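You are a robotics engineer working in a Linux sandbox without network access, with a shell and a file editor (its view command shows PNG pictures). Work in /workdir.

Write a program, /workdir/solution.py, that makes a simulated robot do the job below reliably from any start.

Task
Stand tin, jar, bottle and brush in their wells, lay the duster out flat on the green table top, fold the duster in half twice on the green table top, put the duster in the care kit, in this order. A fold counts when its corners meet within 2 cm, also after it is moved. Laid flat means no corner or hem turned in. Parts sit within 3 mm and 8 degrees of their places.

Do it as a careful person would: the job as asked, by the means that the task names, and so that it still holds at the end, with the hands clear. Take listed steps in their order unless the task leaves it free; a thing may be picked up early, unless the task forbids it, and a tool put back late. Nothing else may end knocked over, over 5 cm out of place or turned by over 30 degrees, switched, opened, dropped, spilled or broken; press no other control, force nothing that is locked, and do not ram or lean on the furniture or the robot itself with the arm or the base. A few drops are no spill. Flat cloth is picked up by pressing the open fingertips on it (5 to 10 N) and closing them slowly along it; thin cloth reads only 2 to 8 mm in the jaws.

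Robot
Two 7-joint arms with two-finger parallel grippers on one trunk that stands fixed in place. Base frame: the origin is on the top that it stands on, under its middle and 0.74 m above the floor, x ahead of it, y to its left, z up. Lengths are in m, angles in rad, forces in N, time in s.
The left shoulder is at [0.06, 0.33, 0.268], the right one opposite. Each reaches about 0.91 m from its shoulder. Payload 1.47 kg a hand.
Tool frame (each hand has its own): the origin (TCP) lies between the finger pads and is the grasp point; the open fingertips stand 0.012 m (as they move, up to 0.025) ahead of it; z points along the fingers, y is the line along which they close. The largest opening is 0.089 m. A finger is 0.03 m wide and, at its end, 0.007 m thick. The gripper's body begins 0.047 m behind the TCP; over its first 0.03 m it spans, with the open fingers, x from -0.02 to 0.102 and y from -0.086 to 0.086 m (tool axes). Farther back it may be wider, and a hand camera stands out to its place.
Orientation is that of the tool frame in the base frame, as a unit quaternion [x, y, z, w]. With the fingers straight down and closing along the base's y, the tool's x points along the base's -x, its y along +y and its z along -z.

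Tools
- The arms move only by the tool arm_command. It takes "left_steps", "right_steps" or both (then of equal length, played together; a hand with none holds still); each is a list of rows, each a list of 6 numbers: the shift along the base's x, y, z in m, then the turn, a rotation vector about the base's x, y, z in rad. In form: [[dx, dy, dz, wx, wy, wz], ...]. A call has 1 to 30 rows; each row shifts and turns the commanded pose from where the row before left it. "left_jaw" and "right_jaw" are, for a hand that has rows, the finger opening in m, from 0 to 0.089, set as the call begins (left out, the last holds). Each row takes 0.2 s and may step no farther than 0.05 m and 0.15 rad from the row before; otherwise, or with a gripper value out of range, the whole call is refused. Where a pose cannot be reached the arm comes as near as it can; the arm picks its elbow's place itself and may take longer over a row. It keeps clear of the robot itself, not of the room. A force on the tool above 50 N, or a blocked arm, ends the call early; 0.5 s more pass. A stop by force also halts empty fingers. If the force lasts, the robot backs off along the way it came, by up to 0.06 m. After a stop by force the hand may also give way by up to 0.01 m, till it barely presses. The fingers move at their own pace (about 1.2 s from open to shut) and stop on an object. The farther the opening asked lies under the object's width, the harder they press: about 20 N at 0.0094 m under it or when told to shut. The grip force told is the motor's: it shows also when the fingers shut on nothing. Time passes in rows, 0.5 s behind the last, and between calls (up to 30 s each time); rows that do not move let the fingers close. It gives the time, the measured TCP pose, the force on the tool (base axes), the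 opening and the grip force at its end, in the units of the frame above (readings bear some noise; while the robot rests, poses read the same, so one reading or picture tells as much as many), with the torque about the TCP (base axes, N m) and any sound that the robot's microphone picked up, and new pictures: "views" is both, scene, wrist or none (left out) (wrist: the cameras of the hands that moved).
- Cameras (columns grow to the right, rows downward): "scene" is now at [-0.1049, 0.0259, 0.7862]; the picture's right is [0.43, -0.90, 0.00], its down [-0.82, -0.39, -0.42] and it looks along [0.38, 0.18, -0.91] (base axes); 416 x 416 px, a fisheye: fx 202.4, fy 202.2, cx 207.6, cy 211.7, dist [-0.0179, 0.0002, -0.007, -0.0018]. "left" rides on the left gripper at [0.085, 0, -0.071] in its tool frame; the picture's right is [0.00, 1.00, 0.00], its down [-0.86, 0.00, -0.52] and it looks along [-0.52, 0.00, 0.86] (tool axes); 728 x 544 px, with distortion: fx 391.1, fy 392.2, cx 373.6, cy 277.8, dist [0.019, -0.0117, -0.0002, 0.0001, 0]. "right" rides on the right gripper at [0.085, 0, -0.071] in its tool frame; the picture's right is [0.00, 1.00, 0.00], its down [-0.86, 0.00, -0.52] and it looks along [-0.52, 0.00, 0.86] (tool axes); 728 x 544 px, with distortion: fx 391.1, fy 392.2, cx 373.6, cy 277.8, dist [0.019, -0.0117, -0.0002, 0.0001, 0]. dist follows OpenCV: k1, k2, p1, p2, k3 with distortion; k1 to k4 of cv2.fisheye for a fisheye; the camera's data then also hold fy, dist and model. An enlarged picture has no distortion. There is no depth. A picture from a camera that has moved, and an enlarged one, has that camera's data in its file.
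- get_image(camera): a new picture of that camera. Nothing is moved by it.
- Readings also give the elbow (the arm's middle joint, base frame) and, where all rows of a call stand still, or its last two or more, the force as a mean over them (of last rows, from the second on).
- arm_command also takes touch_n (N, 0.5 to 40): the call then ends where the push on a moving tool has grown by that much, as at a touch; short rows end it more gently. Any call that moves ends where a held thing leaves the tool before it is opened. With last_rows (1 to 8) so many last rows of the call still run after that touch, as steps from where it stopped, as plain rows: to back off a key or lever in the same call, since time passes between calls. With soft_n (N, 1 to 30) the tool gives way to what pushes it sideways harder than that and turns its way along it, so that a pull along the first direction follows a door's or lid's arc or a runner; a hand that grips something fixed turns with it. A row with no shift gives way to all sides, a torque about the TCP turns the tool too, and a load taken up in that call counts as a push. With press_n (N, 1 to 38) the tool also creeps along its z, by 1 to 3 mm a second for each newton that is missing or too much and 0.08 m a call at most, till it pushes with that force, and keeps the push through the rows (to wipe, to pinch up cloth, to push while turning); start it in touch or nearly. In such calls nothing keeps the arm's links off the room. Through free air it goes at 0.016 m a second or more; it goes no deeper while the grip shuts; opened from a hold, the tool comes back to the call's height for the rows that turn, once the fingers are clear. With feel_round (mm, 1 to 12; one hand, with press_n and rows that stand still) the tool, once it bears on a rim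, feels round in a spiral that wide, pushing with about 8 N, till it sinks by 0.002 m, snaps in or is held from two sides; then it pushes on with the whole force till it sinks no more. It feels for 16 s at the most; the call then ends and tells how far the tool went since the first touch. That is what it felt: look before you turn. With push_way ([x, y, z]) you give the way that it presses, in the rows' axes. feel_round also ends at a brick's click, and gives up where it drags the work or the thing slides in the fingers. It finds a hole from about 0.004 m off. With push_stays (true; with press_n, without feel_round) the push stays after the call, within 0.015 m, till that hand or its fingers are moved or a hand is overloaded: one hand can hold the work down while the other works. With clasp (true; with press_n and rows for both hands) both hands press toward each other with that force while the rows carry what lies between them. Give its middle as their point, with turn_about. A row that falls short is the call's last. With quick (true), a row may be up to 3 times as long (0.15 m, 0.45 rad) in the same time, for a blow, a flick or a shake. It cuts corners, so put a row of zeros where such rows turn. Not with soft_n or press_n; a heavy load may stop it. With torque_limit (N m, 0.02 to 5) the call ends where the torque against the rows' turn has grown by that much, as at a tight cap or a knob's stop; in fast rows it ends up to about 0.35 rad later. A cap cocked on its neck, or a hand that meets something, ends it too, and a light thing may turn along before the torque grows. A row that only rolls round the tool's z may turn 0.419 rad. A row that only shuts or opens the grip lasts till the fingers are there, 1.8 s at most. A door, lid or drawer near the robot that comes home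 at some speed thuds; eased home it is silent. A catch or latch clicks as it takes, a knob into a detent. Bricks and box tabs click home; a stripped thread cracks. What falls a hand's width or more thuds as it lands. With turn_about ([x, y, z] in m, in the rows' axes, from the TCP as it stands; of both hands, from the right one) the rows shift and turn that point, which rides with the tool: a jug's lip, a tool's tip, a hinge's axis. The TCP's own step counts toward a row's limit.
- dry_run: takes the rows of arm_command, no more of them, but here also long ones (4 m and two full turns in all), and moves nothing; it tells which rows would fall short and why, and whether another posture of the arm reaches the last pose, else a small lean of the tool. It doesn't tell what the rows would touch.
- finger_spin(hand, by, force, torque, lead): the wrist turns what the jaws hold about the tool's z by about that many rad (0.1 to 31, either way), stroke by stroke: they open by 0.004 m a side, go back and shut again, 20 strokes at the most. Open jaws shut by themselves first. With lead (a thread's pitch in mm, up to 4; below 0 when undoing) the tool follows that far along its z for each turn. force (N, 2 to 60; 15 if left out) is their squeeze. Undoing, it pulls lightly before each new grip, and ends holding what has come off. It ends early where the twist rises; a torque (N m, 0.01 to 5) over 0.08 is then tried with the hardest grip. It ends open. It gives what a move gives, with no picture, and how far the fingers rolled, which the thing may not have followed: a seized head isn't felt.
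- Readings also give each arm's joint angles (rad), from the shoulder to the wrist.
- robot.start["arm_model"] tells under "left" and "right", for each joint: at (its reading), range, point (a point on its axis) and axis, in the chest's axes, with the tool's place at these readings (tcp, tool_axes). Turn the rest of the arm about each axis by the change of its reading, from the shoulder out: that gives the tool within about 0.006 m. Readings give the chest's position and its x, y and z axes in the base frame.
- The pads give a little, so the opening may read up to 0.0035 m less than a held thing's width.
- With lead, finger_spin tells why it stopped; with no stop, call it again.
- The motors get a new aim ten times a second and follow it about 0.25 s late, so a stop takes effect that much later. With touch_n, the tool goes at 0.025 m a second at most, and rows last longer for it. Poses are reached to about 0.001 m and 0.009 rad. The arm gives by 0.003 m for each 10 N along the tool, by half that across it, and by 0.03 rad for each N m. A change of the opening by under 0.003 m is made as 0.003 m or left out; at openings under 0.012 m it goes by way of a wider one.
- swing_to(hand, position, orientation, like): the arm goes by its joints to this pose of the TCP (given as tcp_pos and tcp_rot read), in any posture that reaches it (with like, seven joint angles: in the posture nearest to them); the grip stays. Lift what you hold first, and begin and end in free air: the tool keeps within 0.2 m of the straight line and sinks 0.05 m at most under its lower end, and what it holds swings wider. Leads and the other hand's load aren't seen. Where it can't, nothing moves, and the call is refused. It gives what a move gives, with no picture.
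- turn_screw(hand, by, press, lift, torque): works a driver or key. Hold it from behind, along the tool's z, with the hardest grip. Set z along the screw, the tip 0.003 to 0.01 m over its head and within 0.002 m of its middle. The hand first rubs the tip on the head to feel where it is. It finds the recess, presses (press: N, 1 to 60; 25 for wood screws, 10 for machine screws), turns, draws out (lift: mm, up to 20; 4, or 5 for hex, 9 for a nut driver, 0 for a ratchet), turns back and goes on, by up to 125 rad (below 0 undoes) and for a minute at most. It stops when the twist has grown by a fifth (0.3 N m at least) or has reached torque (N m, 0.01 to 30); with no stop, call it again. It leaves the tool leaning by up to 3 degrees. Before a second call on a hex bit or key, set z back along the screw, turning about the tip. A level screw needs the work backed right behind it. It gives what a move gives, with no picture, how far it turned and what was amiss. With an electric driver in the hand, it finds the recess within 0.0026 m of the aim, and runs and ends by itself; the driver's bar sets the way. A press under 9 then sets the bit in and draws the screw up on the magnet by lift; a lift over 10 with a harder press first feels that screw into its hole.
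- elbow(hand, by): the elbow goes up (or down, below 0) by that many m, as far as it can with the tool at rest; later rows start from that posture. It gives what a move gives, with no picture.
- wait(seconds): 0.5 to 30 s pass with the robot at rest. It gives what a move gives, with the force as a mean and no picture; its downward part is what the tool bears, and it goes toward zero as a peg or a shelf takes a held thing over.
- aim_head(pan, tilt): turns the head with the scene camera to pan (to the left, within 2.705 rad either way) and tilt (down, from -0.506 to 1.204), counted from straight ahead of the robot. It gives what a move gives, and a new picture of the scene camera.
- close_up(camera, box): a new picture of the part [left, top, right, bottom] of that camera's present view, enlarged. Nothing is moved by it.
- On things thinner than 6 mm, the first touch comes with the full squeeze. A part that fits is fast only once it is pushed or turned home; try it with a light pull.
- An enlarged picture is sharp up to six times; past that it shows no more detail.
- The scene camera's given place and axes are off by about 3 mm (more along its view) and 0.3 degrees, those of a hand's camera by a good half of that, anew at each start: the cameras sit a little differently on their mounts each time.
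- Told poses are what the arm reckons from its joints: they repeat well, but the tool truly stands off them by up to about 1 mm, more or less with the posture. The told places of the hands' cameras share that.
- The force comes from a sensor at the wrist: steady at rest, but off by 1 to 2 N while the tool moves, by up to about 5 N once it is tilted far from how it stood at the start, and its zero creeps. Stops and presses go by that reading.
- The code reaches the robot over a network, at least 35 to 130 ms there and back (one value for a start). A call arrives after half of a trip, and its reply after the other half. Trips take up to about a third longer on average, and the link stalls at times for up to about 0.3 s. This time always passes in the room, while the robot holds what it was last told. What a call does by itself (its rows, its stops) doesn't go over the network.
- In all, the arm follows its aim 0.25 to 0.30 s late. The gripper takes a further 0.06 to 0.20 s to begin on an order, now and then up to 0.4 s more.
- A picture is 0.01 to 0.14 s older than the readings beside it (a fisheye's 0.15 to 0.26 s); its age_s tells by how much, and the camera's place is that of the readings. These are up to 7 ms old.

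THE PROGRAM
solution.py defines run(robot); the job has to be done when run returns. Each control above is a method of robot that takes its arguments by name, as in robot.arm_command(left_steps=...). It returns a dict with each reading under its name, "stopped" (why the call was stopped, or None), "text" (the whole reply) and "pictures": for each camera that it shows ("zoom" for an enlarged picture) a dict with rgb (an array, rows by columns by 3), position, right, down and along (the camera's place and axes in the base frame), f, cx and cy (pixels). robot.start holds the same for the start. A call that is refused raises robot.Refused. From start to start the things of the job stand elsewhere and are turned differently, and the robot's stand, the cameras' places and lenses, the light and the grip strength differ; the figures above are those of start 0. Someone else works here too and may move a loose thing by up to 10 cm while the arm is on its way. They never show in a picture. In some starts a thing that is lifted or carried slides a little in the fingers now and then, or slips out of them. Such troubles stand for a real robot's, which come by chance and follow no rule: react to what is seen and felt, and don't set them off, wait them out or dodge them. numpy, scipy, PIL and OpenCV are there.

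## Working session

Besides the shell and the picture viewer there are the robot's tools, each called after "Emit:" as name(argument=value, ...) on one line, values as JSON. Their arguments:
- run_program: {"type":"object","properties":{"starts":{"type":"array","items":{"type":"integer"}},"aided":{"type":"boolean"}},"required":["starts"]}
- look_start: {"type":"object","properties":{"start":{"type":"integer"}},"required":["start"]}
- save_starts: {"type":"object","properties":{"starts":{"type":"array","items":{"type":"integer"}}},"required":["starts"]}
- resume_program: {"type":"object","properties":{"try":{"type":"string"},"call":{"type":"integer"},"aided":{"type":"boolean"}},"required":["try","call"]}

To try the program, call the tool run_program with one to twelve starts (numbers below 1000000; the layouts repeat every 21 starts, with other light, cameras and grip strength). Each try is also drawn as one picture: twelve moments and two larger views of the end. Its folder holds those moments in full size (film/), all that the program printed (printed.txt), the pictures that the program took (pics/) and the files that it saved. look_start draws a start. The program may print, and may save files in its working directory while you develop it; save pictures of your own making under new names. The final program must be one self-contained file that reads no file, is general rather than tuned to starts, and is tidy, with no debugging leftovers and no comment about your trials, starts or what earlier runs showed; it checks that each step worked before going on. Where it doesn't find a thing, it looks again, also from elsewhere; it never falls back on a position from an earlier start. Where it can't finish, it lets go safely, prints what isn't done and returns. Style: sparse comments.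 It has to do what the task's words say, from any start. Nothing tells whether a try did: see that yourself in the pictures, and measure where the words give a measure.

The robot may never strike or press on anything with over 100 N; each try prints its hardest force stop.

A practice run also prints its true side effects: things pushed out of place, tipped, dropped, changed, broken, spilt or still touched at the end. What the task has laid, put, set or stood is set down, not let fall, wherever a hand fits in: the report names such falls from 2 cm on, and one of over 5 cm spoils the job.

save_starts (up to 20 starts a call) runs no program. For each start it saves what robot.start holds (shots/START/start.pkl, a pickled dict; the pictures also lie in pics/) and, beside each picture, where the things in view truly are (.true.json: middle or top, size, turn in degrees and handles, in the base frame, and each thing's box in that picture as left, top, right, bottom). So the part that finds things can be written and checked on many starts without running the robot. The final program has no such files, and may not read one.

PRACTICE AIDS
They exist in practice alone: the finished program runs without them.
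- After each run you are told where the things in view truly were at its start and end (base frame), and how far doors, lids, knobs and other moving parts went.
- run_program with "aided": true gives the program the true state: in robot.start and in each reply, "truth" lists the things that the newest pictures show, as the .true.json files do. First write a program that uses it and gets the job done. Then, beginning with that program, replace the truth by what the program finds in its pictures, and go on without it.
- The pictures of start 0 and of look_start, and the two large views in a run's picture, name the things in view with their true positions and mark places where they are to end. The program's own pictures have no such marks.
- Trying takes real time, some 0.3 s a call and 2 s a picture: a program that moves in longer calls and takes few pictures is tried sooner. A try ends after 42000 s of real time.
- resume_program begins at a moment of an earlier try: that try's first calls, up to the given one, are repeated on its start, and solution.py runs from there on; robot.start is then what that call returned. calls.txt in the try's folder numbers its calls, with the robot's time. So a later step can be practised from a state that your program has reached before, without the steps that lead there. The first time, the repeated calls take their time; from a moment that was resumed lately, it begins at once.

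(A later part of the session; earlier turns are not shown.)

View /workdir/viz/m.png

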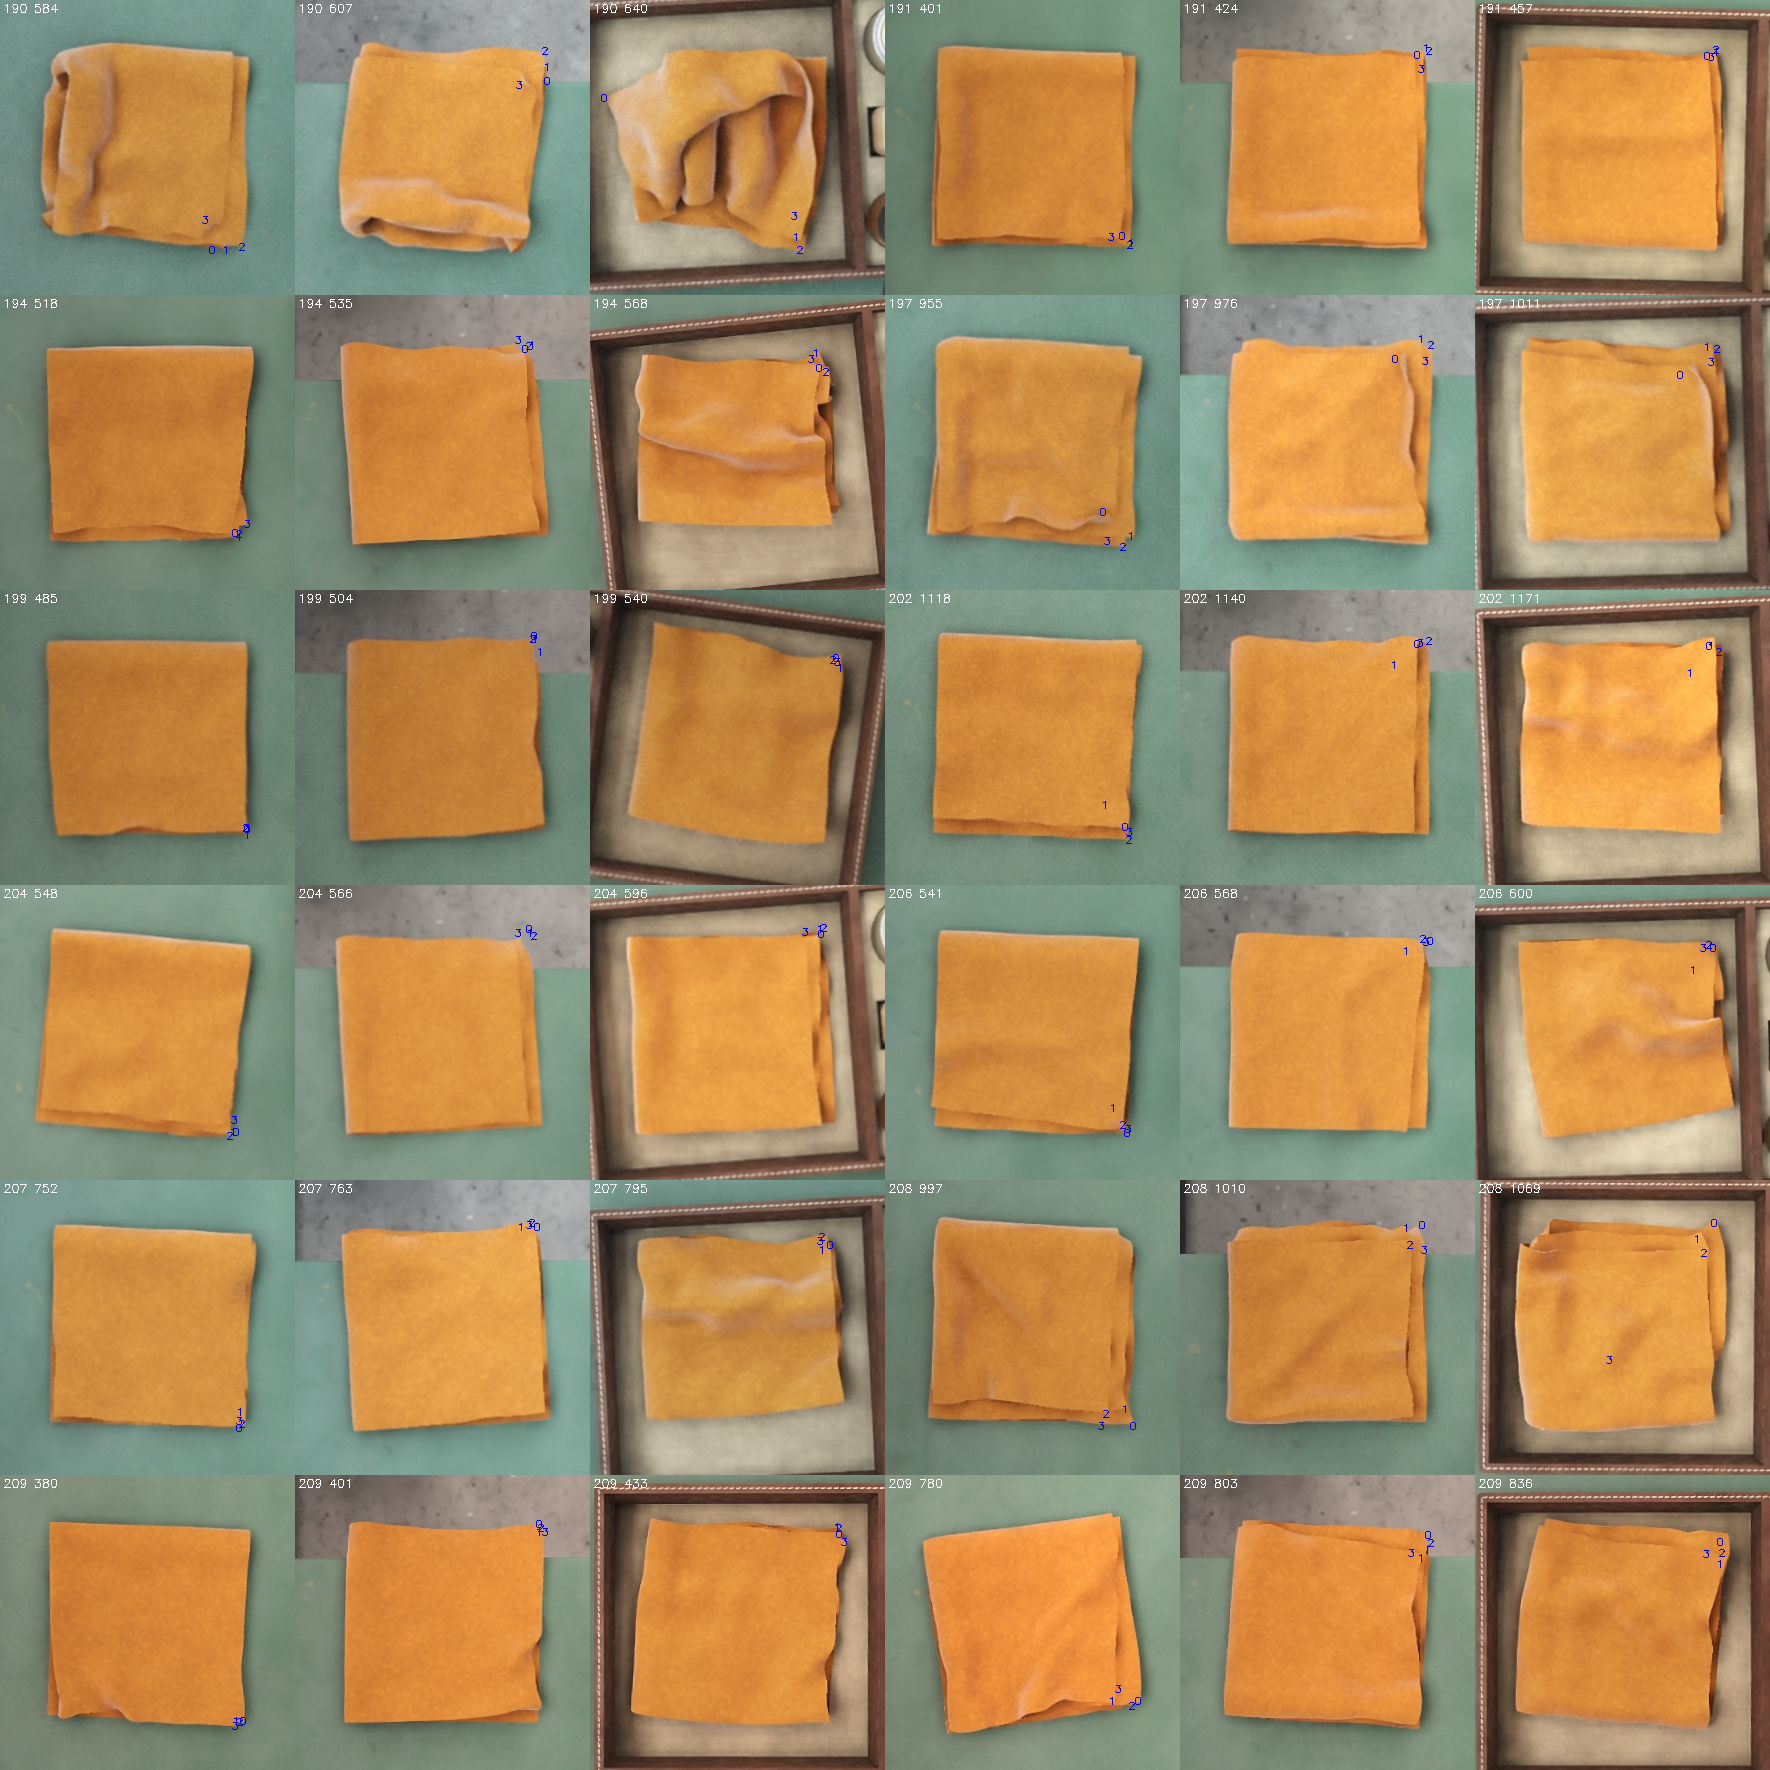

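```bash
cd /workdir && cat src/55_toppled.py | sed -n 1,12p; cat src/60_items.py; grep -v "^      q" runs/141_start200/trace.txt | awk '/^\[(4[6-9]|5[0-9]|8[0-9]|9[0-9]|1[0-4][0-9]) /{p=1} /^\[(6[0-9]|7[0-9]|1[5-9][0-9]|[2-9][0-9][0-9]) /{p=0} p' | cut -c1-210
```

```text
LEAST_COVER = 0.00022


class Search:
    """Finds an item however it lies, by how well its coloured surface covers several views."""

    def __init__(self, rig, item, views):
        feet = [np.r_[at(spot, 0.01), 0.075] for spot in [arm.shoulder for arm in rig.arms.values()] + [TRUNK[0]]]
        self.hidden = [s for name, spheres in rig.things.items() if name != item.name for s in spheres] + feet
        self.rig, self.item = rig, item
        self.sights = [self.contrasts(view) for view in views]
        self.pose = self.best()
# ---------------------------------------------------------------- standing the items in their wells

ROOMY = np.array([0.32, -0.04])


def grasp_pose(item, pose, yaw, pitch):
    R = down(yaw, pitch)
    tip = pose[0] + max(item.tip - 0.004 * abs(pitch), 0.016) * UP
    return tip - tip_length(item.width) * R[:, 2], R


def hover_over(item, grasp):
    return grasp[0] + max(0.075, item.height + 0.005) * UP, grasp[1]


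def hidden(rig, item, grasp):
    """Whether another thing stands between the hand's camera and the item."""
    sight_line = beads((grasp[0] + grasp[1] @ LENS, rig.poses[item.name][0] + item.height * UP, 0.012, 8))
    return any(gap(sight_line, spheres) < 0 for name, spheres in rig.things.items() if name != item.name)


def grasps(rig, item, hand, pitch):
    """Ways (yaw, opening) to take the item at this pitch, the roomiest first."""
    pose, found = rig.poses[item.name], []
    bearing = rig.arms[hand].bearing(pose[0])
    yaws = bearing + np.arange(-7, 8) * 0.3 if item.round else angle_of(pose[1][:, 0]) + np.array([0, np.pi])
    for yaw, spare in itertools.product(yaws, (0.022, 0.012)):
        grasp = grasp_pose(item, pose, yaw, pitch)
        for q in rig.postures(hand, *grasp, item.width + spare, ignore=item.name):
            if rig.trace(hand, q, line(grasp, hover_over(item, grasp)), item.width + spare, ignore=item.name):
                room = min(rig.room(hand, q, item.width + spare + 0.01, ignore=item.name), 0.004)
                cost = 0.001 * abs(wrap(yaw - bearing)) + 0.008 * hidden(rig, item, grasp) + rig.chance.uniform(0, 0.001)
                found.append((room + 0.5 * spare - cost, yaw, item.width + spare))
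                break
    return [way[1:] for way in sorted(found, reverse=True)]


def follow_item(rig, item, hand, pose):
    p, R, share, _ = fit_edges(rig.look(hand), item.edges, *pose, [0.004, 0.004, 0.004, 0.005, 0.005, 0.05])
    return (p, R) if share > 0.45 else None


def take(rig, item, hand, yaw, pitch, jaw):
    """Close the fingers on the item; gives its pose in the tool's frame."""
    def reachable(q):
        return rig.trace(hand, q, line(hover, grasp), jaw, ignore=item.name) is not None

    grasp = grasp_pose(item, rig.poses[item.name], yaw, pitch)
    hover = hover_over(item, grasp)
    if not rig.travel(hand, *hover, jaw, reachable):
        return None
    before, view = rig.poses[item.name], rig.look(hand)
    pose = rig.find(view, item, plan_grid(before[0][:2], 0.15, 0.002))
    if pose is None:
        raise Retry(f"the {item.name} is not where it was")
    turn = 0.0 if item.round else wrap(2 * (angle_of(pose[1][:, 0]) - yaw)) / 2
    if norm(pose[0] - before[0]) > 0.015 or abs(turn) > 0.2:
        raise Retry(f"the {item.name} has moved")
    rig.note(item, pose)
    grasp = grasp_pose(item, pose, yaw + turn, pitch)
    over = grasp[0] + (item.height - item.tip + 0.02) * UP
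    rig.move(hand, over, grasp[1])
    stopped = rig.move(hand, *grasp, step=0.005, touch_n=5)["stopped"]
    if not stopped and not rig.arrived(hand, *grasp, 0.003):
        rig.move(hand, *hover, step=0.02)
        return None
    seen = follow_item(rig, item, hand, pose) or (hidden(rig, item, grasp) or item.name in rig.doubted) and pose
    if stopped or not seen or abs((seen[0] - rig.pose(hand)[0]) @ grasp[1][:, 1]) > 0.007:
        rig.doubted.add(item.name)
        rig.move(hand, *hover, step=0.02)
        raise Retry(f"the {item.name} is not between the fingers")
    rig.set_jaws({hand: item.width - 0.01})
    if not holds(rig, item, hand):
        let_go(rig, item, hand, 0.02)
        raise Retry(f"the {item.name} is not gripped squarely")
    seen = follow_item(rig, item, hand, seen) or seen
    rig.forget(item)
    return compose(inverse(rig.pose(hand)), seen)


def holds(rig, item, hand):
    return -0.004 < rig.opening(hand) - item.width < 0.002 and rig.state[hand + "_finger_force"] > 5


def let_go(rig, item, hand, spare):
    rig.set_jaws({hand: min(0.089, max(item.width, rig.opening(hand)) + spare)})
    rig.shift(hand, (item.height - item.tip + 0.004) * UP, step=0.008)
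    rig.shift(hand, max(0.135 - rig.pose(hand)[0][2], 0.03) * UP)


def obstacles(rig, item):
    cloth = np.c_[at(rig.cloth, 0.03), np.full(len(rig.cloth), 0.02)]
    return np.vstack([s for name, s in rig.things.items() if name != item.name] + [TRUNK, cloth])


def carry_path(rig, item, hand, grip, goal):
    """A low way for the held item to a tool pose where it stands; the way ends above that pose."""
    start, q, others = rig.pose(hand), rig.joints(hand), obstacles(rig, item)
    foot, goal_foot = compose(start, grip)[0], compose(goal, grip)[0]
    ahead = at(goal[0] - start[0], 0.0)
    aside, opening = np.cross(UP, unit(ahead)), item.width + 0.004
    bends = [(0.5, 0.0)] + [(t, s * d) for d in (0.05, 0.1, 0.15) for t in (0.5, 0.85, 0.15, 1.15) for s in (-1, 1)]
    for height, long_way, (t, shift) in itertools.product((0.006, 0.038, 0.048, 0.064, 0.108), (False, True), bends):
        rise, end = start[0] + max(height - foot[2], 0) * UP, goal[0] + (height - goal_foot[2]) * UP
        level = line((rise, start[1]), (end, goal[1]), step=0.02, turn=0.1, long_way=long_way)
        level = line((rise, start[1]), (end, goal[1]), step=(norm(ahead) + 1e-3) / (len(level) + 14 * abs(shift) / 0.15),
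                     turn=0.1, long_way=long_way)
        s = np.arange(1, len(level) + 1) / len(level)
        bend = (shift * aside + (t - 0.5) * ahead * (shift != 0)) * (4 * s * (1 - s))[:, None]
        level = [(p + b, R) for (p, R), b in zip(level, bend)]
        loads = [item.spheres(*compose(pose, grip)) for pose in level]
        if all(gap(load, others) > 0.005 and rig.ground(load + [0, 0, 0, 0.01]).max() < height - 0.003 for load in loads):
            path = line(start, (rise, start[1]), step=0.012) + level
            postures = rig.trace(hand, q, path, opening, ignore=item.name)
            if postures and rig.trace(hand, postures[-1], line(level[-1], goal, step=0.02), opening, ignore=item.name):
                return path
    return None


def well_poses(rig, item, grip, hand):
    """Tool poses that stand the held item in its well, the roomiest first."""
    found, well = [], placed(item.well, rig.kit)
    tool = inverse(grip)
    for quarter in range(0, 4, 1 if item.round else 2):
        yaw = rig.kit[2] + quarter * np.pi / 2
        if item.round:
            yaw -= angle_of(perp(tool[1][:2, 1]))
        goal = compose(upright(well, yaw, WELL_FLOOR), tool)
        for q in rig.postures(hand, *goal, item.width + 0.004, ignore=item.name):
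            fingers = hand_spheres(*goal, item.width + 0.004)
            room = min([gap(fingers, s) for name, s in rig.things.items() if name != item.name] + [0.012])
            across = abs(goal[1][:2, 1] @ heading(rig.kit[2]))
            turn = abs(wrap(angle_of(goal[1][:, 0]) - rig.arms[hand].bearing(well)))
            found.append((room + 0.01 * across * (item.name == "tin") - 0.001 * turn, goal))
            break
    return [goal for _, goal in sorted(found, key=lambda entry: -entry[0])]


def free_poses(rig, item, grip, hand, near):
    """Tool poses that stand the held item on a free spot where the right hand can take it from above."""
    spots = rig.table_grid(0.02).reshape(-1, 2)
    x0, x1, y0, y1 = rig.table
    room = np.minimum(cdist(spots, obstacles(rig, item)[:, :2]).min(1), (np.abs(local(spots, rig.kit)) - KIT_HALF).max(1) + 0.01)
    reach = np.linalg.norm(spots - rig.arms["right"].shoulder[:2], axis=1)
    usable = (room > 0.045) & (reach > 0.25) & (reach < 0.5) & (spots[:, 0] > 0.13) & (spots[:, 0] < x1 - 0.05) \
        & (spots[:, 1] > y0 + 0.05)
    cost = np.linalg.norm(spots - near[:2], axis=1) - 6 * np.minimum(room, 0.08)
    arm, tool = rig.arms[hand], inverse(grip)
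    for spot in spots[usable][np.argsort(cost[usable])][:72:6]:
        for offset in (0.0, 0.6, -0.6, 1.2, -1.2, 1.8, -1.8):
            goal = compose(upright(spot, arm.bearing(spot) + offset - angle_of(-perp(-tool[1][:2, 1]))), tool)
            if next(rig.postures(hand, *goal, item.width + 0.016, ignore=item.name), None) is not None:
                yield goal


def carry(rig, item, hand, grip, goals):
    for goal in goals:
        path = carry_path(rig, item, hand, grip, goal)
        if path:
            rig.glide({hand: path})
            if not holds(rig, item, hand):
                rig.move(hand, at(rig.pose(hand)[0], 0.15), step=0.02)
                raise Retry(f"the {item.name} slipped from the fingers")
            return rig.arrived(hand, *path[-1])
    return False


def set_down(rig, item, hand, grip):
    rig.shift(hand, -(compose(rig.pose(hand), grip)[0][2] + 0.008) * UP, step=0.003, touch_n=3)
    let_go(rig, item, hand, 0.014)


def sight(rig, item, hand, grip):
    """From one picture, the kit's pose and the held item's pose in the tool's frame, where it may have slid."""
    view, tool = rig.look(hand), rig.pose(hand)
    fit = fit_edges(view, item.edges, *compose(tool, grip), [0.001, 0.0004, 0.001, 0.004, 0.02, 0.002], (5, 3, 2), tool[1])
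    if fit[2] < 0.8:
        for tilt, drop, aside in itertools.product((0.0, 0.15, -0.15), (0.0, 0.007), (0.0, 0.007, -0.007)):
            guess = compose(tool, compose((np.array([aside, 0, drop]), turned([0, tilt, 0])), grip))
            wide = fit_edges(view, item.edges, *guess, [0.005, 0.0005, 0.005, 0.004, 0.1, 0.002], (16, 8, 4, 2), tool[1])
            if wide[2] > fit[2] + 0.1 and wide[3] > fit[3]:
                fit = wide
    if fit[2] > 0.5:
        grip = compose(inverse(tool), fit[:2])
    print('   share', round(fit[2], 2), fit[3], (grip[0] * 1000).round(1), 'err ')
    rig.things[item.name] = item.spheres(*compose(tool, grip))
    kit = rig.fit_kit(view)
    rig.forget(item)
    return kit, grip


def insert(rig, item, hand, grip):
    """Line the held item up with its well by sight and lower it in. False if the kit is not under the hand."""
    for nudge in [np.zeros(2)] * 2 + [0.0008 * heading(a) for a in (1.6, 4.7, 0, 3.1)]:
        for height in (0.033, 0.029, 0.027, 0.027, 0.027):
            kit, grip = sight(rig, item, hand, grip)
            if not holds(rig, item, hand):
                raise Retry(f"the {item.name} slipped from the fingers")
            if kit is None:
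                return False
            foot, R = compose(inverse(kit), compose(rig.pose(hand), grip))
            print(item.name, 'err', ((foot - at(item.well, 0)) * 1000).round(2), 'lean', round(lean(R), 4), round(angle_of(R[:, 0]), 3))
            if norm(foot[:2] - item.well) > 0.012:
                return False
            yaw = angle_of(R[:, 0]) if item.round else np.pi * round(angle_of(R[:, 0]) / np.pi)
            aim = compose(compose(kit, upright(item.well + nudge, yaw, height)), inverse(grip))
            if height < 0.028 and foot[2] < 0.03 and norm(foot[:2] - item.well - nudge) < 0.0005 and lean(R) < 0.015:
                break
            rig.move(hand, *aim, step=0.004)
        top = rig.pose(hand)[0][2]
        rig.move(hand, aim[0] - (height - WELL_FLOOR + 0.004) * UP, aim[1], step=0.002, touch_n=4)
        depth = compose(inverse(kit), compose(rig.pose(hand), grip))[0][2]
        print('depth', round(depth, 4), rig.force(hand))
        if depth < WELL_FLOOR + 0.0025:
            return True
        rig.move(hand, at(rig.pose(hand)[0], top + 0.007), step=0.004)
    return False


def seated(rig, item, view):
    """Whether this view shows the item down in its well, rather than on top of the insert."""
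    def edges(eye):
        return [edge for edge in item.edges(eye) if (edge.points[:, 2] > INSERT_TOP - WELL_FLOOR).all()]

    rig.filled.add(item.name)
    rig.note(item, upright(placed(item.well, rig.kit), rig.kit[2], WELL_FLOOR))
    kit = rig.fit_kit(view)
    play = 0.0007 if kit else 0.002
    low, high = (fit_edges(view, edges, *compose(kit or upright(rig.kit, rig.kit[2]), upright(item.well, 0.0, z)),
                           [play, play, play, 0.01, 0.01, 0.02], (6, 4, 3)) for z in (WELL_FLOOR, INSERT_TOP))
    if low[2] > max(0.5, high[2]) and lean(low[1]) < 0.08:
        return True
    rig.filled.remove(item.name)
    return False


def pick(rig, item):
    for hand, pitches in (("right", (0.0, -0.15, -0.3, -0.45, -0.6, 0.2)), ("left", (0.0, 0.25, -0.25, 0.5))):
        if hand == "left":
            rig.park("right")
        for pitch in pitches:
            for yaw, jaw in grasps(rig, item, hand, pitch)[:3]:
                taken = take(rig, item, hand, yaw, pitch, jaw)
                if taken:
                    print('took', item.name, hand, round(yaw, 2), pitch, round(jaw, 3))
                    return hand, pitch, taken
    raise Retry(f"no way to take the {item.name}")


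def turning_grasps(item, pose, quarters):
    """Ways (item, its pose, tool pose) to take a toppled item and turn it till it is so many quarter turns from upright.
    The item is given in the frame that is upright then, and with its width between the fingers."""
    roll, tip = angle_of(perp(pose[1][2, :2])), turned([quarters * np.pi / 2, 0, 0])
    R, height = turned((roll if item.round else np.pi * round(roll / np.pi)) * UP) @ tip, (item.height, item.width)[quarters % 2]
    change = item.middle - height / 2 * R[:, 2], R
    pose, found = compose(pose, change), []
    for turn, pitch in itertools.product(np.arange(0, 6.2, np.pi / (8 if item.round else 2)), np.arange(-0.6, 1.1, 0.2)):
        across, held = pose[1] @ at(heading(turn), 0.0), copy.copy(item)
        held.width, held.beads = item.length if abs(np.cos(turn)) > 0.5 else item.width, item.spheres(*inverse(change))
        yaw = angle_of(perp(across[:2]))
        R = turned(-across[2] * at(heading(yaw), 0.0)) @ down(yaw, pitch)
        last = np.arctan2(pose[1][:, 2] @ R[:, 0], -pose[1][:, 2] @ R[:, 2])
        if abs(across[2]) < 0.35 and -0.8 < last < 1.4:
            tips = pose[0] + np.clip(height / 2 + 0.007 * abs(last), 0.018, 0.038) * pose[1][:, 2] + 0.008 * R[:, 2]
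            tips[2] = max(tips[2], 0.004 + 0.015 * abs(R[2, 0]))
            cost = 3 * abs(across[2]) + sum(v * v * (1 if v > 0 else 3) for v in (pitch, last))
            found.append((cost, held, pose, (tips - tip_length(held.width) * R[:, 2], R)))
    return [way[1:] for way in sorted(found, key=lambda way: way[0])]


def turning_path(rig, item, hand, q, start, grip):
    """A way from a tool pose that lifts the held item and turns it upright over a free spot, or None."""
    others = obstacles(rig, item)
    for goal in free_poses(rig, item, grip, hand, (start[0][:2] + ROOMY) / 2):
        for rise, long_way in itertools.product((0.022, 0.046), (False, True)):
            top = start[0] + rise * UP, start[1]
            turn = line(top, (goal[0] + rise * UP, goal[1]), step=0.02, turn=0.1, long_way=long_way)
            load = np.vstack([item.spheres(*compose(pose, grip)) for pose in turn])
            if gap(load, others) > 0.004 and (load[:, 2] - load[:, 3] - rig.ground(load)).min() > 0.007:
                path = line(start, top, step=0.01) + turn
                if rig.trace(hand, q, path + line(path[-1], goal, step=0.02), item.width + 0.004, ignore=item.name):
                    return path
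    return None


def turn_up(rig, item, hand, pose, grasp, search):
    """Take a toppled item with the tool at this pose and stand it up. False if the hand cannot."""
    def suits(q):
        postures = rig.trace(hand, q, line(hover, grasp, step=0.01), jaw, ignore=item.name)
        return bool(postures and rig.trace(hand, postures[-1], path, item.width + 0.004, ignore=item.name))

    jaw, hover, grip = min(item.width + 0.018, 0.089), (grasp[0] + 0.075 * UP, grasp[1]), compose(inverse(grasp), pose)
    posture = next(rig.postures(hand, *grasp, jaw, ignore=item.name), None)
    path = posture is not None and turning_path(rig, item, hand, posture, grasp, grip)
    if not path or not rig.travel(hand, *hover, jaw, suits):
        return False
    shift = search.confirm(rig.look(hand))
    if shift is None:
        raise Retry(f"the {item.name} has moved")
    rig.move(hand, grasp[0] + shift + 0.05 * UP)
    if rig.move(hand, grasp[0] + shift, step=0.005, touch_n=4)["stopped"]:
        rig.shift(hand, 0.0015 * UP)
    if rig.pose(hand)[0][2] < grasp[0][2] + 0.007:
        rig.set_jaws({hand: item.width - 0.01})
    rig.forget(item)
    if holds(rig, item, hand):
        rig.glide({hand: path})
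    if not holds(rig, item, hand):
        let_go(rig, item, hand, 0.014)
        raise Retry(f"the {item.name} is not between the fingers")
    set_down(rig, item, hand, grip)
    return True


def mend(rig, item):
    """Look for the item however it lies, and stand it up if it has toppled. False if it had not."""
    search = Search(rig, item, [rig.outlook(*outlook) for outlook in OUTLOOKS])
    if search.pose is None:
        raise Retry(f"the {item.name} is not in sight")
    rig.note(item, search.pose)
    print('err search', (search.pose[0] * 1000).round(), search.pose[1][:, 2].round(2))
    if search.pose[1][2, 2] > 0.97:
        return False
    for quarters, hand in itertools.product(range(3), HANDS[::-1]):
        rig.park(other(hand))
        if any(turn_up(rig, held, hand, pose, grasp, search) for held, pose, grasp in turning_grasps(item, search.pose, quarters)):
            return True
    raise Retry(f"no way to stand the {item.name} up")


def stand_once(rig, item, wary):
    missing = rig.survey([item])
    if "kit" in missing:
        raise Retry("the kit is not in sight")
    if (missing or wary) and mend(rig, item):
        return False
    if norm(local(rig.poses[item.name][0], rig.kit) - item.well) < 0.006:
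        over = placed(item.well + [0.03, 0], rig.kit)
        if seated(rig, item, rig.outlook("right", at(over, 0.17), down(rig.arms["right"].bearing(over)))):
            return True
    if "right" not in rig.mounts:
        rig.calibrate("right", placed(INSERT / 2, rig.kit))
    hand, pitch, grip = pick(rig, item)
    try:
        for _ in range(3 if hand == "right" and abs(pitch) < 0.25 else 0):
            if not carry(rig, item, hand, grip, well_poses(rig, item, grip, hand)):
                break
            if insert(rig, item, hand, grip):
                let_go(rig, item, hand, 0.004)
                return seated(rig, item, rig.look(hand))
    finally:
        if holds(rig, item, hand):
            carry(rig, item, hand, grip, free_poses(rig, item, grip, hand, rig.pose(hand)[0]))
            set_down(rig, item, hand, grip)
    return False


def stand(rig, item):
    for attempt in range(16):
        try:
            if rig.eased(0.005 * (attempt > 3), stand_once, rig, item, attempt > 0 and attempt % 2 == 0):
                return
        except Retry as trouble:
            print(trouble)
    raise GiveUp(f"the {item.name} is not in its well")


[46 t=80.7 117s] arm_command {} R n=2 p=[0.2199, -0.1184, 0.1361] F=[-0.2, 0.1, 0.5] o=0.0548/0.0
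[47 t=83.1 119s] arm_command {} R n=9 p=[0.3296, -0.2009, 0.4203] F=[-0.2, 0.2, -0.2] o=0.0548/0.0
[48 t=None 120s] get_image {'camera': 'right'}
[49 t=87.2 126s] arm_command {'right_jaw': 0.063} R n=9 p=[0.2145, -0.1272, 0.1211] F=[0.1, -0.3, -0.3] o=0.0628/0.1
[50 t=None 127s] get_image {'camera': 'right'}
[51 t=88.2 128s] arm_command {} R n=1 p=[0.2136, -0.1269, 0.0857] F=[0.0, 0.1, 0.2] o=0.0628/0.1
[52 t=90.4 129s] arm_command {'touch_n': 5} R n=8 p=[0.2138, -0.1268, 0.0466] F=[0.1, 0.0, -0.1] o=0.0628/0.0
[53 t=None 130s] get_image {'camera': 'right'}
[54 t=91.9 131s] arm_command {} R n=4 p=[0.2152, -0.1274, 0.1218] F=[-0.3, -0.2, 0.1] o=0.0628/0.1
## the jar is not between the fingers
[55 t=94.4 133s] arm_command {} R n=9 p=[0.3304, -0.2005, 0.4209] F=[-0.2, 0.3, -0.3] o=0.0628/0.0
[56 t=None 134s] get_image {'camera': 'right'}
## mend n= 56
[57 t=96.6 141s] arm_command {} R n=1 p=[0.33, -0.2005, 0.4203] F=[0.1, -0.1, -0.1] o=0.0628/0.1
[58 t=None 142s] get_image {'camera': 'right'}
[59 t=98.1 143s] arm_command {} R n=4 p=[0.37, -0.2003, 0.3598] F=[-0.1, -0.1, -0.1] o=0.0628/0.1
[80 t=128.6 191s] arm_command {'right_jaw': 0.031} R n=1 p=[0.2923, -0.0717, 0.047] F=[0.1, -0.2, 0.4] o=0.0408/25.0
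[81 t=None 192s] get_image {'camera': 'right'}
## took jar right 0.84 0.0 0.063
[82 t=132.0 196s] arm_command {} R n=24 p=[0.3814, -0.1738, 0.0851] F=[-0.1, -0.3, 0.2] o=0.0308/0.2
      > stopped in row 14 (right hand): the held thing left the tool; the commanded pose is now the measured one
[83 t=133.4 197s] arm_command {} R n=4 p=[0.3813, -0.1741, 0.15] F=[0.0, -0.1, -0.2] o=0.0308/0.0
## the jar slipped from the fingers
[84 t=135.4 199s] arm_command {} R n=7 p=[0.3294, -0.2004, 0.4206] F=[-0.4, -0.3, 0.0] o=0.0308/0.0
[85 t=None 200s] get_image {'camera': 'right'}
[86 t=138.1 206s] arm_command {} R n=4 p=[0.3698, -0.2002, 0.3606] F=[-0.1, 0.0, 0.0] o=0.0308/0.1
[87 t=None 207s] get_image {'camera': 'right'}
[88 t=140.1 209s] arm_command {} R n=6 p=[0.2696, -0.0595, 0.33] F=[-0.2, -0.1, 0.0] o=0.0308/0.0
[89 t=None 210s] get_image {'camera': 'right'}
[90 t=142.6 212s] arm_command {} R n=8 p=[0.3, -0.3614, 0.2995] F=[-0.1, -0.6, 0.1] o=0.0308/0.0
[91 t=None 213s] get_image {'camera': 'right'}
[92 t=144.2 215s] arm_command {} R n=4 p=[0.3302, -0.3847, 0.3302] F=[-0.3, 0.0, -0.1] o=0.0308/0.1
[93 t=145.2 218s] arm_command {} L n=2 p=[0.3594, 0.2013, 0.38] F=[-0.1, -0.2, -0.5] o=0.0888/0.0
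[94 t=None 219s] get_image {'camera': 'left'}
[95 t=146.5 221s] arm_command {} L n=2 p=[0.3604, 0.2399, 0.3307] F=[0.1, -0.3, -0.6] o=0.0888/0.1
[96 t=149.1 223s] arm_command {} R n=10 p=[0.4502, -0.2002, 0.2996] F=[0.0, -0.4, -0.1] o=0.0308/0.0
[97 t=None 224s] get_image {'camera': 'right'}
[98 t=153.8 229s] arm_command {} R n=19 p=[0.4007, -0.2497, 0.2999] F=[-0.1, -0.3, 0.0] o=0.0308/0.1
[99 t=None 230s] get_image {'camera': 'right'}
## mend n= 99
[100 t=156.9 234s] arm_command {} R n=10 p=[0.3307, -0.1997, 0.4192] F=[0.2, -0.3, 0.0] o=0.0308/0.0
[101 t=None 235s] get_image {'camera': 'right'}
[102 t=158.4 236s] arm_command {} R n=4 p=[0.3705, -0.1999, 0.3597] F=[0.3, -0.3, 0.4] o=0.0308/0.1
[103 t=None 237s] get_image {'camera': 'right'}
[104 t=160.3 239s] arm_command {} R n=6 p=[0.2698, -0.0599, 0.3294] F=[-0.3, -0.2, 0.2] o=0.0308/0.0
[105 t=None 240s] get_image {'camera': 'right'}
[106 t=162.7 243s] arm_command {} R n=8 p=[0.2999, -0.3607, 0.2994] F=[-0.3, -0.6, -0.2] o=0.0308/0.0
[107 t=None 244s] get_image {'camera': 'right'}
[108 t=164.2 246s] arm_command {} R n=4 p=[0.3301, -0.3846, 0.3299] F=[-0.3, -0.1, 0.0] o=0.0308/0.1
[109 t=165.2 247s] arm_command {} L n=2 p=[0.3599, 0.2003, 0.3803] F=[0.0, 0.0, -0.7] o=0.0888/0.1
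[110 t=None 248s] get_image {'camera': 'left'}
[111 t=166.4 249s] arm_command {} L n=2 p=[0.3602, 0.2398, 0.3303] F=[-0.3, -0.2, -0.4] o=0.0888/0.1
[112 t=169.0 251s] arm_command {} R n=10 p=[0.4505, -0.1996, 0.3001] F=[-0.1, -0.4, 0.0] o=0.0308/0.0
[113 t=None 252s] get_image {'camera': 'right'}
[114 t=173.6 255s] arm_command {} R n=19 p=[0.3995, -0.2509, 0.3001] F=[0.1, -0.1, 0.1] o=0.0308/0.0
[115 t=None 256s] get_image {'camera': 'right'}
## err search [ 382. -144.   29.] [ 1.   -0.   -0.02]
[116 t=180.1 283s] arm_command {} R n=10 p=[0.3297, -0.3851, 0.3295] F=[-0.1, 0.2, -0.2] o=0.0308/0.0
[117 t=183.4 289s] arm_command {'right_jaw': 0.059} R n=11 p=[0.4024, -0.1454, 0.1194] F=[0.0, -0.2, 0.1] o=0.0588/0.1
[118 t=None 290s] get_image {'camera': 'right'}
## err confirm [-0.  -0.6 -0.9] [666.5316]
[119 t=184.8 294s] arm_command {} R n=1 p=[0.4028, -0.1455, 0.094] F=[0.2, -0.1, -0.1] o=0.0588/0.1
[120 t=187.4 296s] arm_command {'touch_n': 4} R n=10 p=[0.4025, -0.1449, 0.0451] F=[-0.1, 0.0, 0.3] o=0.0588/0.0
[121 t=188.7 297s] arm_command {'right_jaw': 0.031} R n=1 p=[0.4024, -0.1449, 0.0453] F=[-0.3, 0.0, 0.7] o=0.0536/28.0
[122 t=189.8 298s] arm_command {'right_jaw': 0.0676} R n=1 p=[0.4028, -0.1451, 0.0446] F=[1.4, -0.2, -0.4] o=0.0672/0.0
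[123 t=191.1 299s] arm_command {} R n=3 p=[0.4023, -0.1447, 0.0682] F=[0.4, 0.2, -0.3] o=0.0672/0.1
[124 t=192.1 300s] arm_command {} R n=2 p=[0.4025, -0.1451, 0.1353] F=[0.4, -0.1, -0.1] o=0.0672/0.1
## the jar is not between the fingers
[125 t=194.7 302s] arm_command {} R n=10 p=[0.3292, -0.2002, 0.4204] F=[0.0, -0.2, 0.0] o=0.0672/0.0
[126 t=None 302s] get_image {'camera': 'right'}
[127 t=197.3 308s] arm_command {} R n=4 p=[0.3706, -0.2004, 0.3602] F=[-0.6, -0.1, -0.2] o=0.0672/0.1
[128 t=None 309s] get_image {'camera': 'right'}
[129 t=199.4 311s] arm_command {} R n=6 p=[0.2692, -0.0601, 0.3307] F=[0.0, 0.0, -0.1] o=0.0672/0.0
[130 t=None 312s] get_image {'camera': 'right'}
[131 t=201.8 314s] arm_command {} R n=8 p=[0.2999, -0.3612, 0.3003] F=[0.0, 0.2, 0.2] o=0.0672/0.0
[132 t=None 315s] get_image {'camera': 'right'}
[133 t=203.5 317s] arm_command {} R n=4 p=[0.3302, -0.3849, 0.331] F=[0.0, 0.2, -0.1] o=0.0672/0.0
[134 t=204.5 318s] arm_command {} L n=2 p=[0.3594, 0.2, 0.3801] F=[0.1, -0.3, -0.9] o=0.0888/0.1
[135 t=None 319s] get_image {'camera': 'left'}
[136 t=205.8 322s] arm_command {} L n=2 p=[0.3597, 0.24, 0.3298] F=[0.0, 0.3, -0.6] o=0.0888/0.1
[137 t=208.4 323s] arm_command {} R n=10 p=[0.4505, -0.1997, 0.2989] F=[-0.3, -0.1, 0.0] o=0.0672/0.1
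[138 t=None 324s] get_image {'camera': 'right'}
[139 t=213.1 328s] arm_command {} R n=19 p=[0.3991, -0.249, 0.3006] F=[0.0, 0.2, 0.0] o=0.0672/0.0
[140 t=None 329s] get_image {'camera': 'right'}
## mend n= 140
[141 t=215.9 331s] arm_command {} R n=10 p=[0.3297, -0.1995, 0.4201] F=[0.1, 0.2, 0.1] o=0.0672/0.1
[142 t=None 332s] get_image {'camera': 'right'}
[143 t=217.4 333s] arm_command {} R n=4 p=[0.3698, -0.1989, 0.3603] F=[-0.1, 0.2, 0.5] o=0.0672/0.0
[144 t=None 334s] get_image {'camera': 'right'}
[145 t=219.4 335s] arm_command {} R n=6 p=[0.2698, -0.0596, 0.3301] F=[0.0, 0.3, 0.0] o=0.0672/0.1
[146 t=None 336s] get_image {'camera': 'right'}
[147 t=222.5 338s] arm_command {} R n=8 p=[0.2999, -0.3587, 0.2998] F=[0.0, 0.3, -0.3] o=0.0672/0.0
[148 t=None 339s] get_image {'camera': 'right'}
[149 t=224.0 340s] arm_command {} R n=4 p=[0.3301, -0.3849, 0.3301] F=[-0.2, 0.1, -0.2] o=0.0672/0.0
```

```bash
cd /workdir && python -c "
import cv2,numpy as np
R='runs/141_start200/rec/'
a=[cv2.imread(R+f) for f in ('118_right.png','101_right.png','159_right.png','081_right.png')]
cv2.imwrite('viz/m.png',np.vstack([np.hstack(a[:2]),np.hstack(a[2:])]))" || ls runs/141_start200/rec | grep png | sed -n 25,60p; grep "right_jaw': 0.031}" runs/141_start200/trace.txt | cut -c1-150; sed -n 12,90p src/55_toppled.py; sed -n '/^class Item/,$p' src/45_models.py
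```

```text
[40 t=68.6 104s] arm_command {'right_jaw': 0.031} R n=1 p=[0.1954, -0.3334, 0.0424] F=[-0.2, -0.2, 0.4] o=0.0408/23.7
[80 t=128.6 191s] arm_command {'right_jaw': 0.031} R n=1 p=[0.2923, -0.0717, 0.047] F=[0.1, -0.2, 0.4] o=0.0408/25.0
[121 t=188.7 297s] arm_command {'right_jaw': 0.031} R n=1 p=[0.4024, -0.1449, 0.0453] F=[-0.3, 0.0, 0.7] o=0.0536/28.0
[163 t=251.3 373s] arm_command {'right_jaw': 0.031} R n=1 p=[0.4003, -0.1469, 0.0441] F=[0.5, -0.3, 0.1] o=0.0524/27.7
[204 t=314.2 442s] arm_command {'right_jaw': 0.031} R n=1 p=[0.399, -0.1473, 0.0422] F=[0.0, 0.1, 2.7] o=0.0532/28.3
[248 t=377.7 505s] arm_command {'right_jaw': 0.031} R n=1 p=[0.3974, -0.1489, 0.0441] F=[0.1, 0.1, 0.2] o=0.0528/28.2
[290 t=441.6 572s] arm_command {'right_jaw': 0.031} R n=1 p=[0.397, -0.1467, 0.0412] F=[0.6, 0.4, -0.2] o=0.0528/27.9
[331 t=503.4 635s] arm_command {'right_jaw': 0.031} R n=1 p=[0.3961, -0.147, 0.0446] F=[0.7, 0.3, 0.1] o=0.0532/27.9
[373 t=563.9 694s] arm_command {'right_jaw': 0.031} R n=1 p=[0.3956, -0.1465, 0.0447] F=[1.4, 0.6, 0.4] o=0.052/27.7
[416 t=628.4 764s] arm_command {'right_jaw': 0.031} R n=1 p=[0.3953, -0.1472, 0.0444] F=[1.1, 0.7, 0.4] o=0.0524/27.7
[458 t=692.1 827s] arm_command {'right_jaw': 0.031} R n=1 p=[0.3931, -0.1485, 0.0445] F=[1.0, 0.6, 0.5] o=0.0524/27.9
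[499 t=756.5 892s] arm_command {'right_jaw': 0.031} R n=1 p=[0.3929, -0.1465, 0.0446] F=[0.6, 0.8, 0.2] o=0.0532/27.5
[546 t=829.5 964s] arm_command {'right_jaw': 0.031} R n=1 p=[0.3922, -0.1464, 0.0457] F=[0.6, 0.9, 0.2] o=0.0524/28.2
[589 t=894.1 1032s] arm_command {'right_jaw': 0.031} R n=1 p=[0.3909, -0.1483, 0.0456] F=[0.8, 0.5, 0.4] o=0.0528/27.9
[630 t=955.4 1094s] arm_command {'right_jaw': 0.031} R n=1 p=[0.3884, -0.1456, 0.0393] F=[0.7, 0.5, 0.0] o=0.052/28.3
        self.pose = self.best()

    def contrasts(self, view):
        """For each of the item's colours: above zero where it stands out, below zero where table, kit or cloth show instead."""
        def hull(points):
            outline = cv2.convexHull(view.project(placed(points, self.rig.kit)).clip(-3000, 3000).astype(np.int32))
            return cv2.fillConvexPoly(np.zeros_like(view.clear), outline, 1.0)

        view = view.behind(self.hidden)
        rim, tray = (rounded_box(half, 0.005, 0.0, 0.03)[0][:, :2] for half in (KIT_HALF + 0.003, TRAY_HALF - 0.004))
        kit = hull(np.vstack([at(rim, 0.0), at(rim, KIT_TOP)]))
        walls = kit - hull(at(tray + TRAY, TRAY_FLOOR)) * hull(at(tray + TRAY, KIT_TOP))
        cloth = ndimage.uniform_filter(view.colour("orange") * view.colour("not amber"), int(0.05 * view.focal[0] / view.eye[2]))
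        places = {"table": 1.0, "warm": cloth > 0.12, "cream": kit, "well": kit, "leather": walls}
        usual = np.max([where * view.colour(name) for name, where in places.items()], 0)
        return view, {colour: (view.colour(colour) - usual) * view.clear for colour, _, _ in self.item.skin}

    def read(self, view, image, points):
        """The image's values at those points that are seen against the table."""
        ground = view.eye + (points - view.eye) * view.eye[2] / (view.eye[2] - points[..., 2:])
        inside = ((ground[..., :2] > self.rig.table[::2]) & (ground[..., :2] < self.rig.table[1::2])).all(-1)
        return view.pixels(image, view.project(points)) * (inside & (points[..., 0] > 0.05))

    def cover(self, middles, turns, sights):
        """For each pose, the area that agrees less the area that does not, as a mean over the views."""
        total, lowest = 0.0, 1.0
        for colour, points, areas in self.item.skin:
            world, normals = (points - self.item.middle) @ turns.transpose(0, 2, 1) + middles[:, None], areas @ turns.transpose(0, 2, 1)
            lowest = np.minimum(lowest, world[..., 2].min(1))
            # Bare metal mirrors the table unless it faces up.
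            normals *= (colour != "metal") | (unit(normals)[..., 2:] > 0.4)
            for view, maps in sights:
                shown = (normals @ unit(view.eye - middles)[..., None])[..., 0]
                values = np.zeros(shown.shape)
                values[shown > 0] = self.read(view, maps[colour], world[shown > 0])
                total += (shown * values).sum(1)
        return total / len(sights) + 0.1 * np.minimum(lowest, 0)

    def climb(self, middles, turns, spreads):
        """The best middle and turn that random steps reach from any of these, and its cover."""
        rows = np.arange(len(middles))
        for spread in spreads:
            steps = self.rig.chance.normal(0, spread, (len(rows), 14, 6)) * np.linspace(0, 1, 14)[:, None]
            middles = middles[:, None] + steps[..., :3]
            turns = Rotation.from_rotvec(40 * steps[..., 3:].reshape(-1, 3)).as_matrix().reshape(-1, 14, 3, 3) @ turns[:, None]
            covers = self.cover(middles.reshape(-1, 3), turns.reshape(-1, 3, 3), self.sights).reshape(-1, 14)
            middles, turns = middles[rows, covers.argmax(1)], turns[rows, covers.argmax(1)]
        best = covers.max(1).argmax()
        return middles[[best]], turns[[best]], covers.max()

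    def refine(self, middle, turn):
        return self.climb(middle.repeat(4, 0), turn.repeat(4, 0), np.geomspace(0.003, 0.0005, 20))

    def best(self):
        grid = self.rig.table_grid(0.004)
        heat = sum(self.read(view, np.max(list(maps.values()), 0), at(grid, 0.025)) for view, maps in self.sights)
        heat = ndimage.gaussian_filter(heat, 3)
        peaks = heat == ndimage.maximum_filter(heat, 11)
        spots = grid[peaks][np.argsort(-heat[peaks])[:4]]
        middles = at(spots, 0.025)[:, None] + self.rig.chance.normal(0, 0.007, (len(spots), 800, 3))
        turns = Rotation.from_quat(self.rig.chance.normal(size=(800, 4))).as_matrix()
        keep = np.array([np.argsort(-self.cover(some, turns, self.sights))[:24] for some in middles])
        middles, turns = np.vstack([some[k] for some, k in zip(middles, keep)]), turns[keep.ravel()]
        middle, turn, cover = self.refine(*self.climb(middles, turns, np.geomspace(0.012, 0.002, 12))[:2])
        return (middle[0] - turn[0] @ self.item.middle, turn[0]) if cover > LEAST_COVER else None

    def confirm(self, view):
        """By how much a near view moves the item, or None if that does not show it there."""
        before, near = self.pose[0] + self.pose[1] @ self.item.middle, [self.contrasts(view)]
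        self.sights += 3 * near
        middle, turn, _ = self.refine(before[None], self.pose[1][None])
        print('err confirm', ((middle[0] - before) * 1000).round(1), self.cover(middle, turn, near) * 1e6)
        return at(middle[0] - before, 0.0) if self.cover(middle, turn, near) > LEAST_COVER and norm(middle - before) < 0.008 else None


class Item:
    def __init__(self, name, width, length, height, well, tip, edges, patches, bars, profile):
        self.name, self.width, self.length, self.height = name, width, length, height
        self.well, self.tip, self.edges, self.patches = np.array(well), tip, edges, patches
        self.round, self.beads = width == length, beads(*bars)
        self.yaws = np.zeros(1) if self.round else np.arange(0, np.pi, np.pi / 18)
        outline = ring(width / 2, 0.0, 20)[0] if self.round else rounded_box((length / 2, width / 2), 0.008, 0.0, 0.008)[0]
        self.skin, self.middle = skin_of(outline[:, :2], profile), height / 2 * UP

    def spheres(self, p, R):
        return np.c_[self.beads[:, :3] @ R.T + p, self.beads[:, 3]]


def hoop(radius, z, bead):
    return [(p, p, bead, 1) for p in ring(radius - bead, z, 10)[0]]


ITEMS = [
    Item("tin", 0.052, 0.052, 0.028, (-0.0865, -0.062), 0.017, tin_edges,
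         [(0.028, "label", annulus(0, 0.022)), (0.028, "not label", annulus(0.029, 0.035))],
         hoop(0.026, 0.009, 0.009) + hoop(0.026, 0.02, 0.009) + [((0, 0, 0.014), (0, 0, 0.014), 0.014, 1)],
         [(1, 0, "metal"), (1, 0.028, "metal"), (0.9, 0.028, "metal"), (0, 0.028, "paper")]),
    Item("jar", 0.041, 0.041, 0.042, (-0.0765, 0.064), 0.023, jar_edges,
         [(0.042, "yellow", annulus(0, 0.016)), (0.042, "not yellow", annulus(0.02, 0.026))],
         hoop(0.0205, 0.009, 0.009) + hoop(0.0205, 0.034, 0.009) + [((0, 0, 0.021), (0, 0, 0.021), 0.0205, 1)],
         [(1, 0, "amber"), (1, 0.03, "amber"), (1, 0.042, "black"), (0.84, 0.042, "black"), (0, 0.042, "yellow")]),
    Item("bottle", 0.034, 0.034, 0.084, (-0.1225, 0.066), 0.033, bottle_edges,
         [(0.083, "black", annulus(0, 0.007)), (0.061, "white", annulus(0.011, 0.0155)),
          (0.058, "not white", annulus(0.021, 0.027))],
         [((0, 0, 0.015), (0, 0, 0.051), 0.0175, 4), ((0, 0, 0.068), (0, 0, 0.076), 0.0105, 2)],
         [(1, 0, "white"), (1, 0.016, "white"), (1, 0.05, "band"), (1, 0.057, "white"), (0.55, 0.068, "white"),
          (0.55, 0.084, "black"), (0, 0.084, "black")]),
    Item("brush", 0.034, 0.075, 0.036, (-0.0985, 0.001), 0.021, brush_edges,
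         [(0.036, "wood", box((0.034, 0.014))), (0.03, "not wood", frame((0.042, 0.022), 0.008))],
         [((-0.029, y, z), (0.029, y, z), 0.0095, 6) for y in (-0.008, 0.008) for z in (0.009, 0.027)],
         [(0.94, 0, "black"), (0.94, 0.018, "black"), (1, 0.018, "tan"), (1, 0.036, "tan"), (0, 0.036, "tan")]),
]


def in_well(p, spare=0.0):
    return np.any([annulus(0, item.width / 2 + spare)(p - item.well) if item.round else
                   box((item.length / 2 + spare, item.width / 2 + spare), item.well)(p) for item in ITEMS], 0)


KIT_PATCHES = [(TRAY_FLOOR, "cream", box(TRAY_HALF - 0.012, TRAY)),
               (0.028, "leather", frame(KIT_HALF - 0.008, 0.009)),
               (0.028, "leather", box((0.004, 0.09), (-0.048, 0))),
               (INSERT_TOP, "cream", lambda p: box(INSERT_HALF - 0.004, INSERT)(p) & ~in_well(p, 0.002))]


def kit_edges(eye, filled=()):
    rim, out = rounded_box(KIT_HALF, 0.015, KIT_TOP - 0.0001, 0.004)
    foot, straight = at(rim - 0.0005 * out, 0.0), np.abs(out).max(1) > 0.999
    edges = [Edge(rim, -out, "leather", "table", straight & ~facing(rim, out, eye, -0.03), red=True),
             Edge(foot, UP, "leather", "table", straight & facing(foot, out, eye, 0.03), red=True)]
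    for item in (item for item in ITEMS if item.name not in filled):
        if item.round:
            (points, out), shown = ring(item.width / 2 + WELL_PLAY, INSERT_TOP, 48), True
        else:
            points, out = rounded_box(np.array([item.length, item.width]) / 2 + WELL_PLAY, 1e-4, INSERT_TOP, 0.003)
            shown = np.abs(out).max(1) > 0.999
        edges.append(Edge(points + at(item.well, 0.0), out, "cream", "well", shown))
    for centre, half, floor in ((INSERT, INSERT_HALF, INSERT_TOP), (TRAY, TRAY_HALF, TRAY_FLOOR)):
        corners = centre + half * np.array([[-1, -1], [1, -1], [1, 1], [-1, 1]])
        for start, end in zip(corners, np.roll(corners, -1, 0)):
            inward = perp(unit(end - start))
            points = np.linspace(start, end, int(norm(end - start) / 0.004))[2:-2]
            edges.append(Edge(at(points, floor if (eye[:2] - start) @ inward > 0 else KIT_TOP), at(inward, 0.0),
                              "cream", "leather"))
    return edges
```

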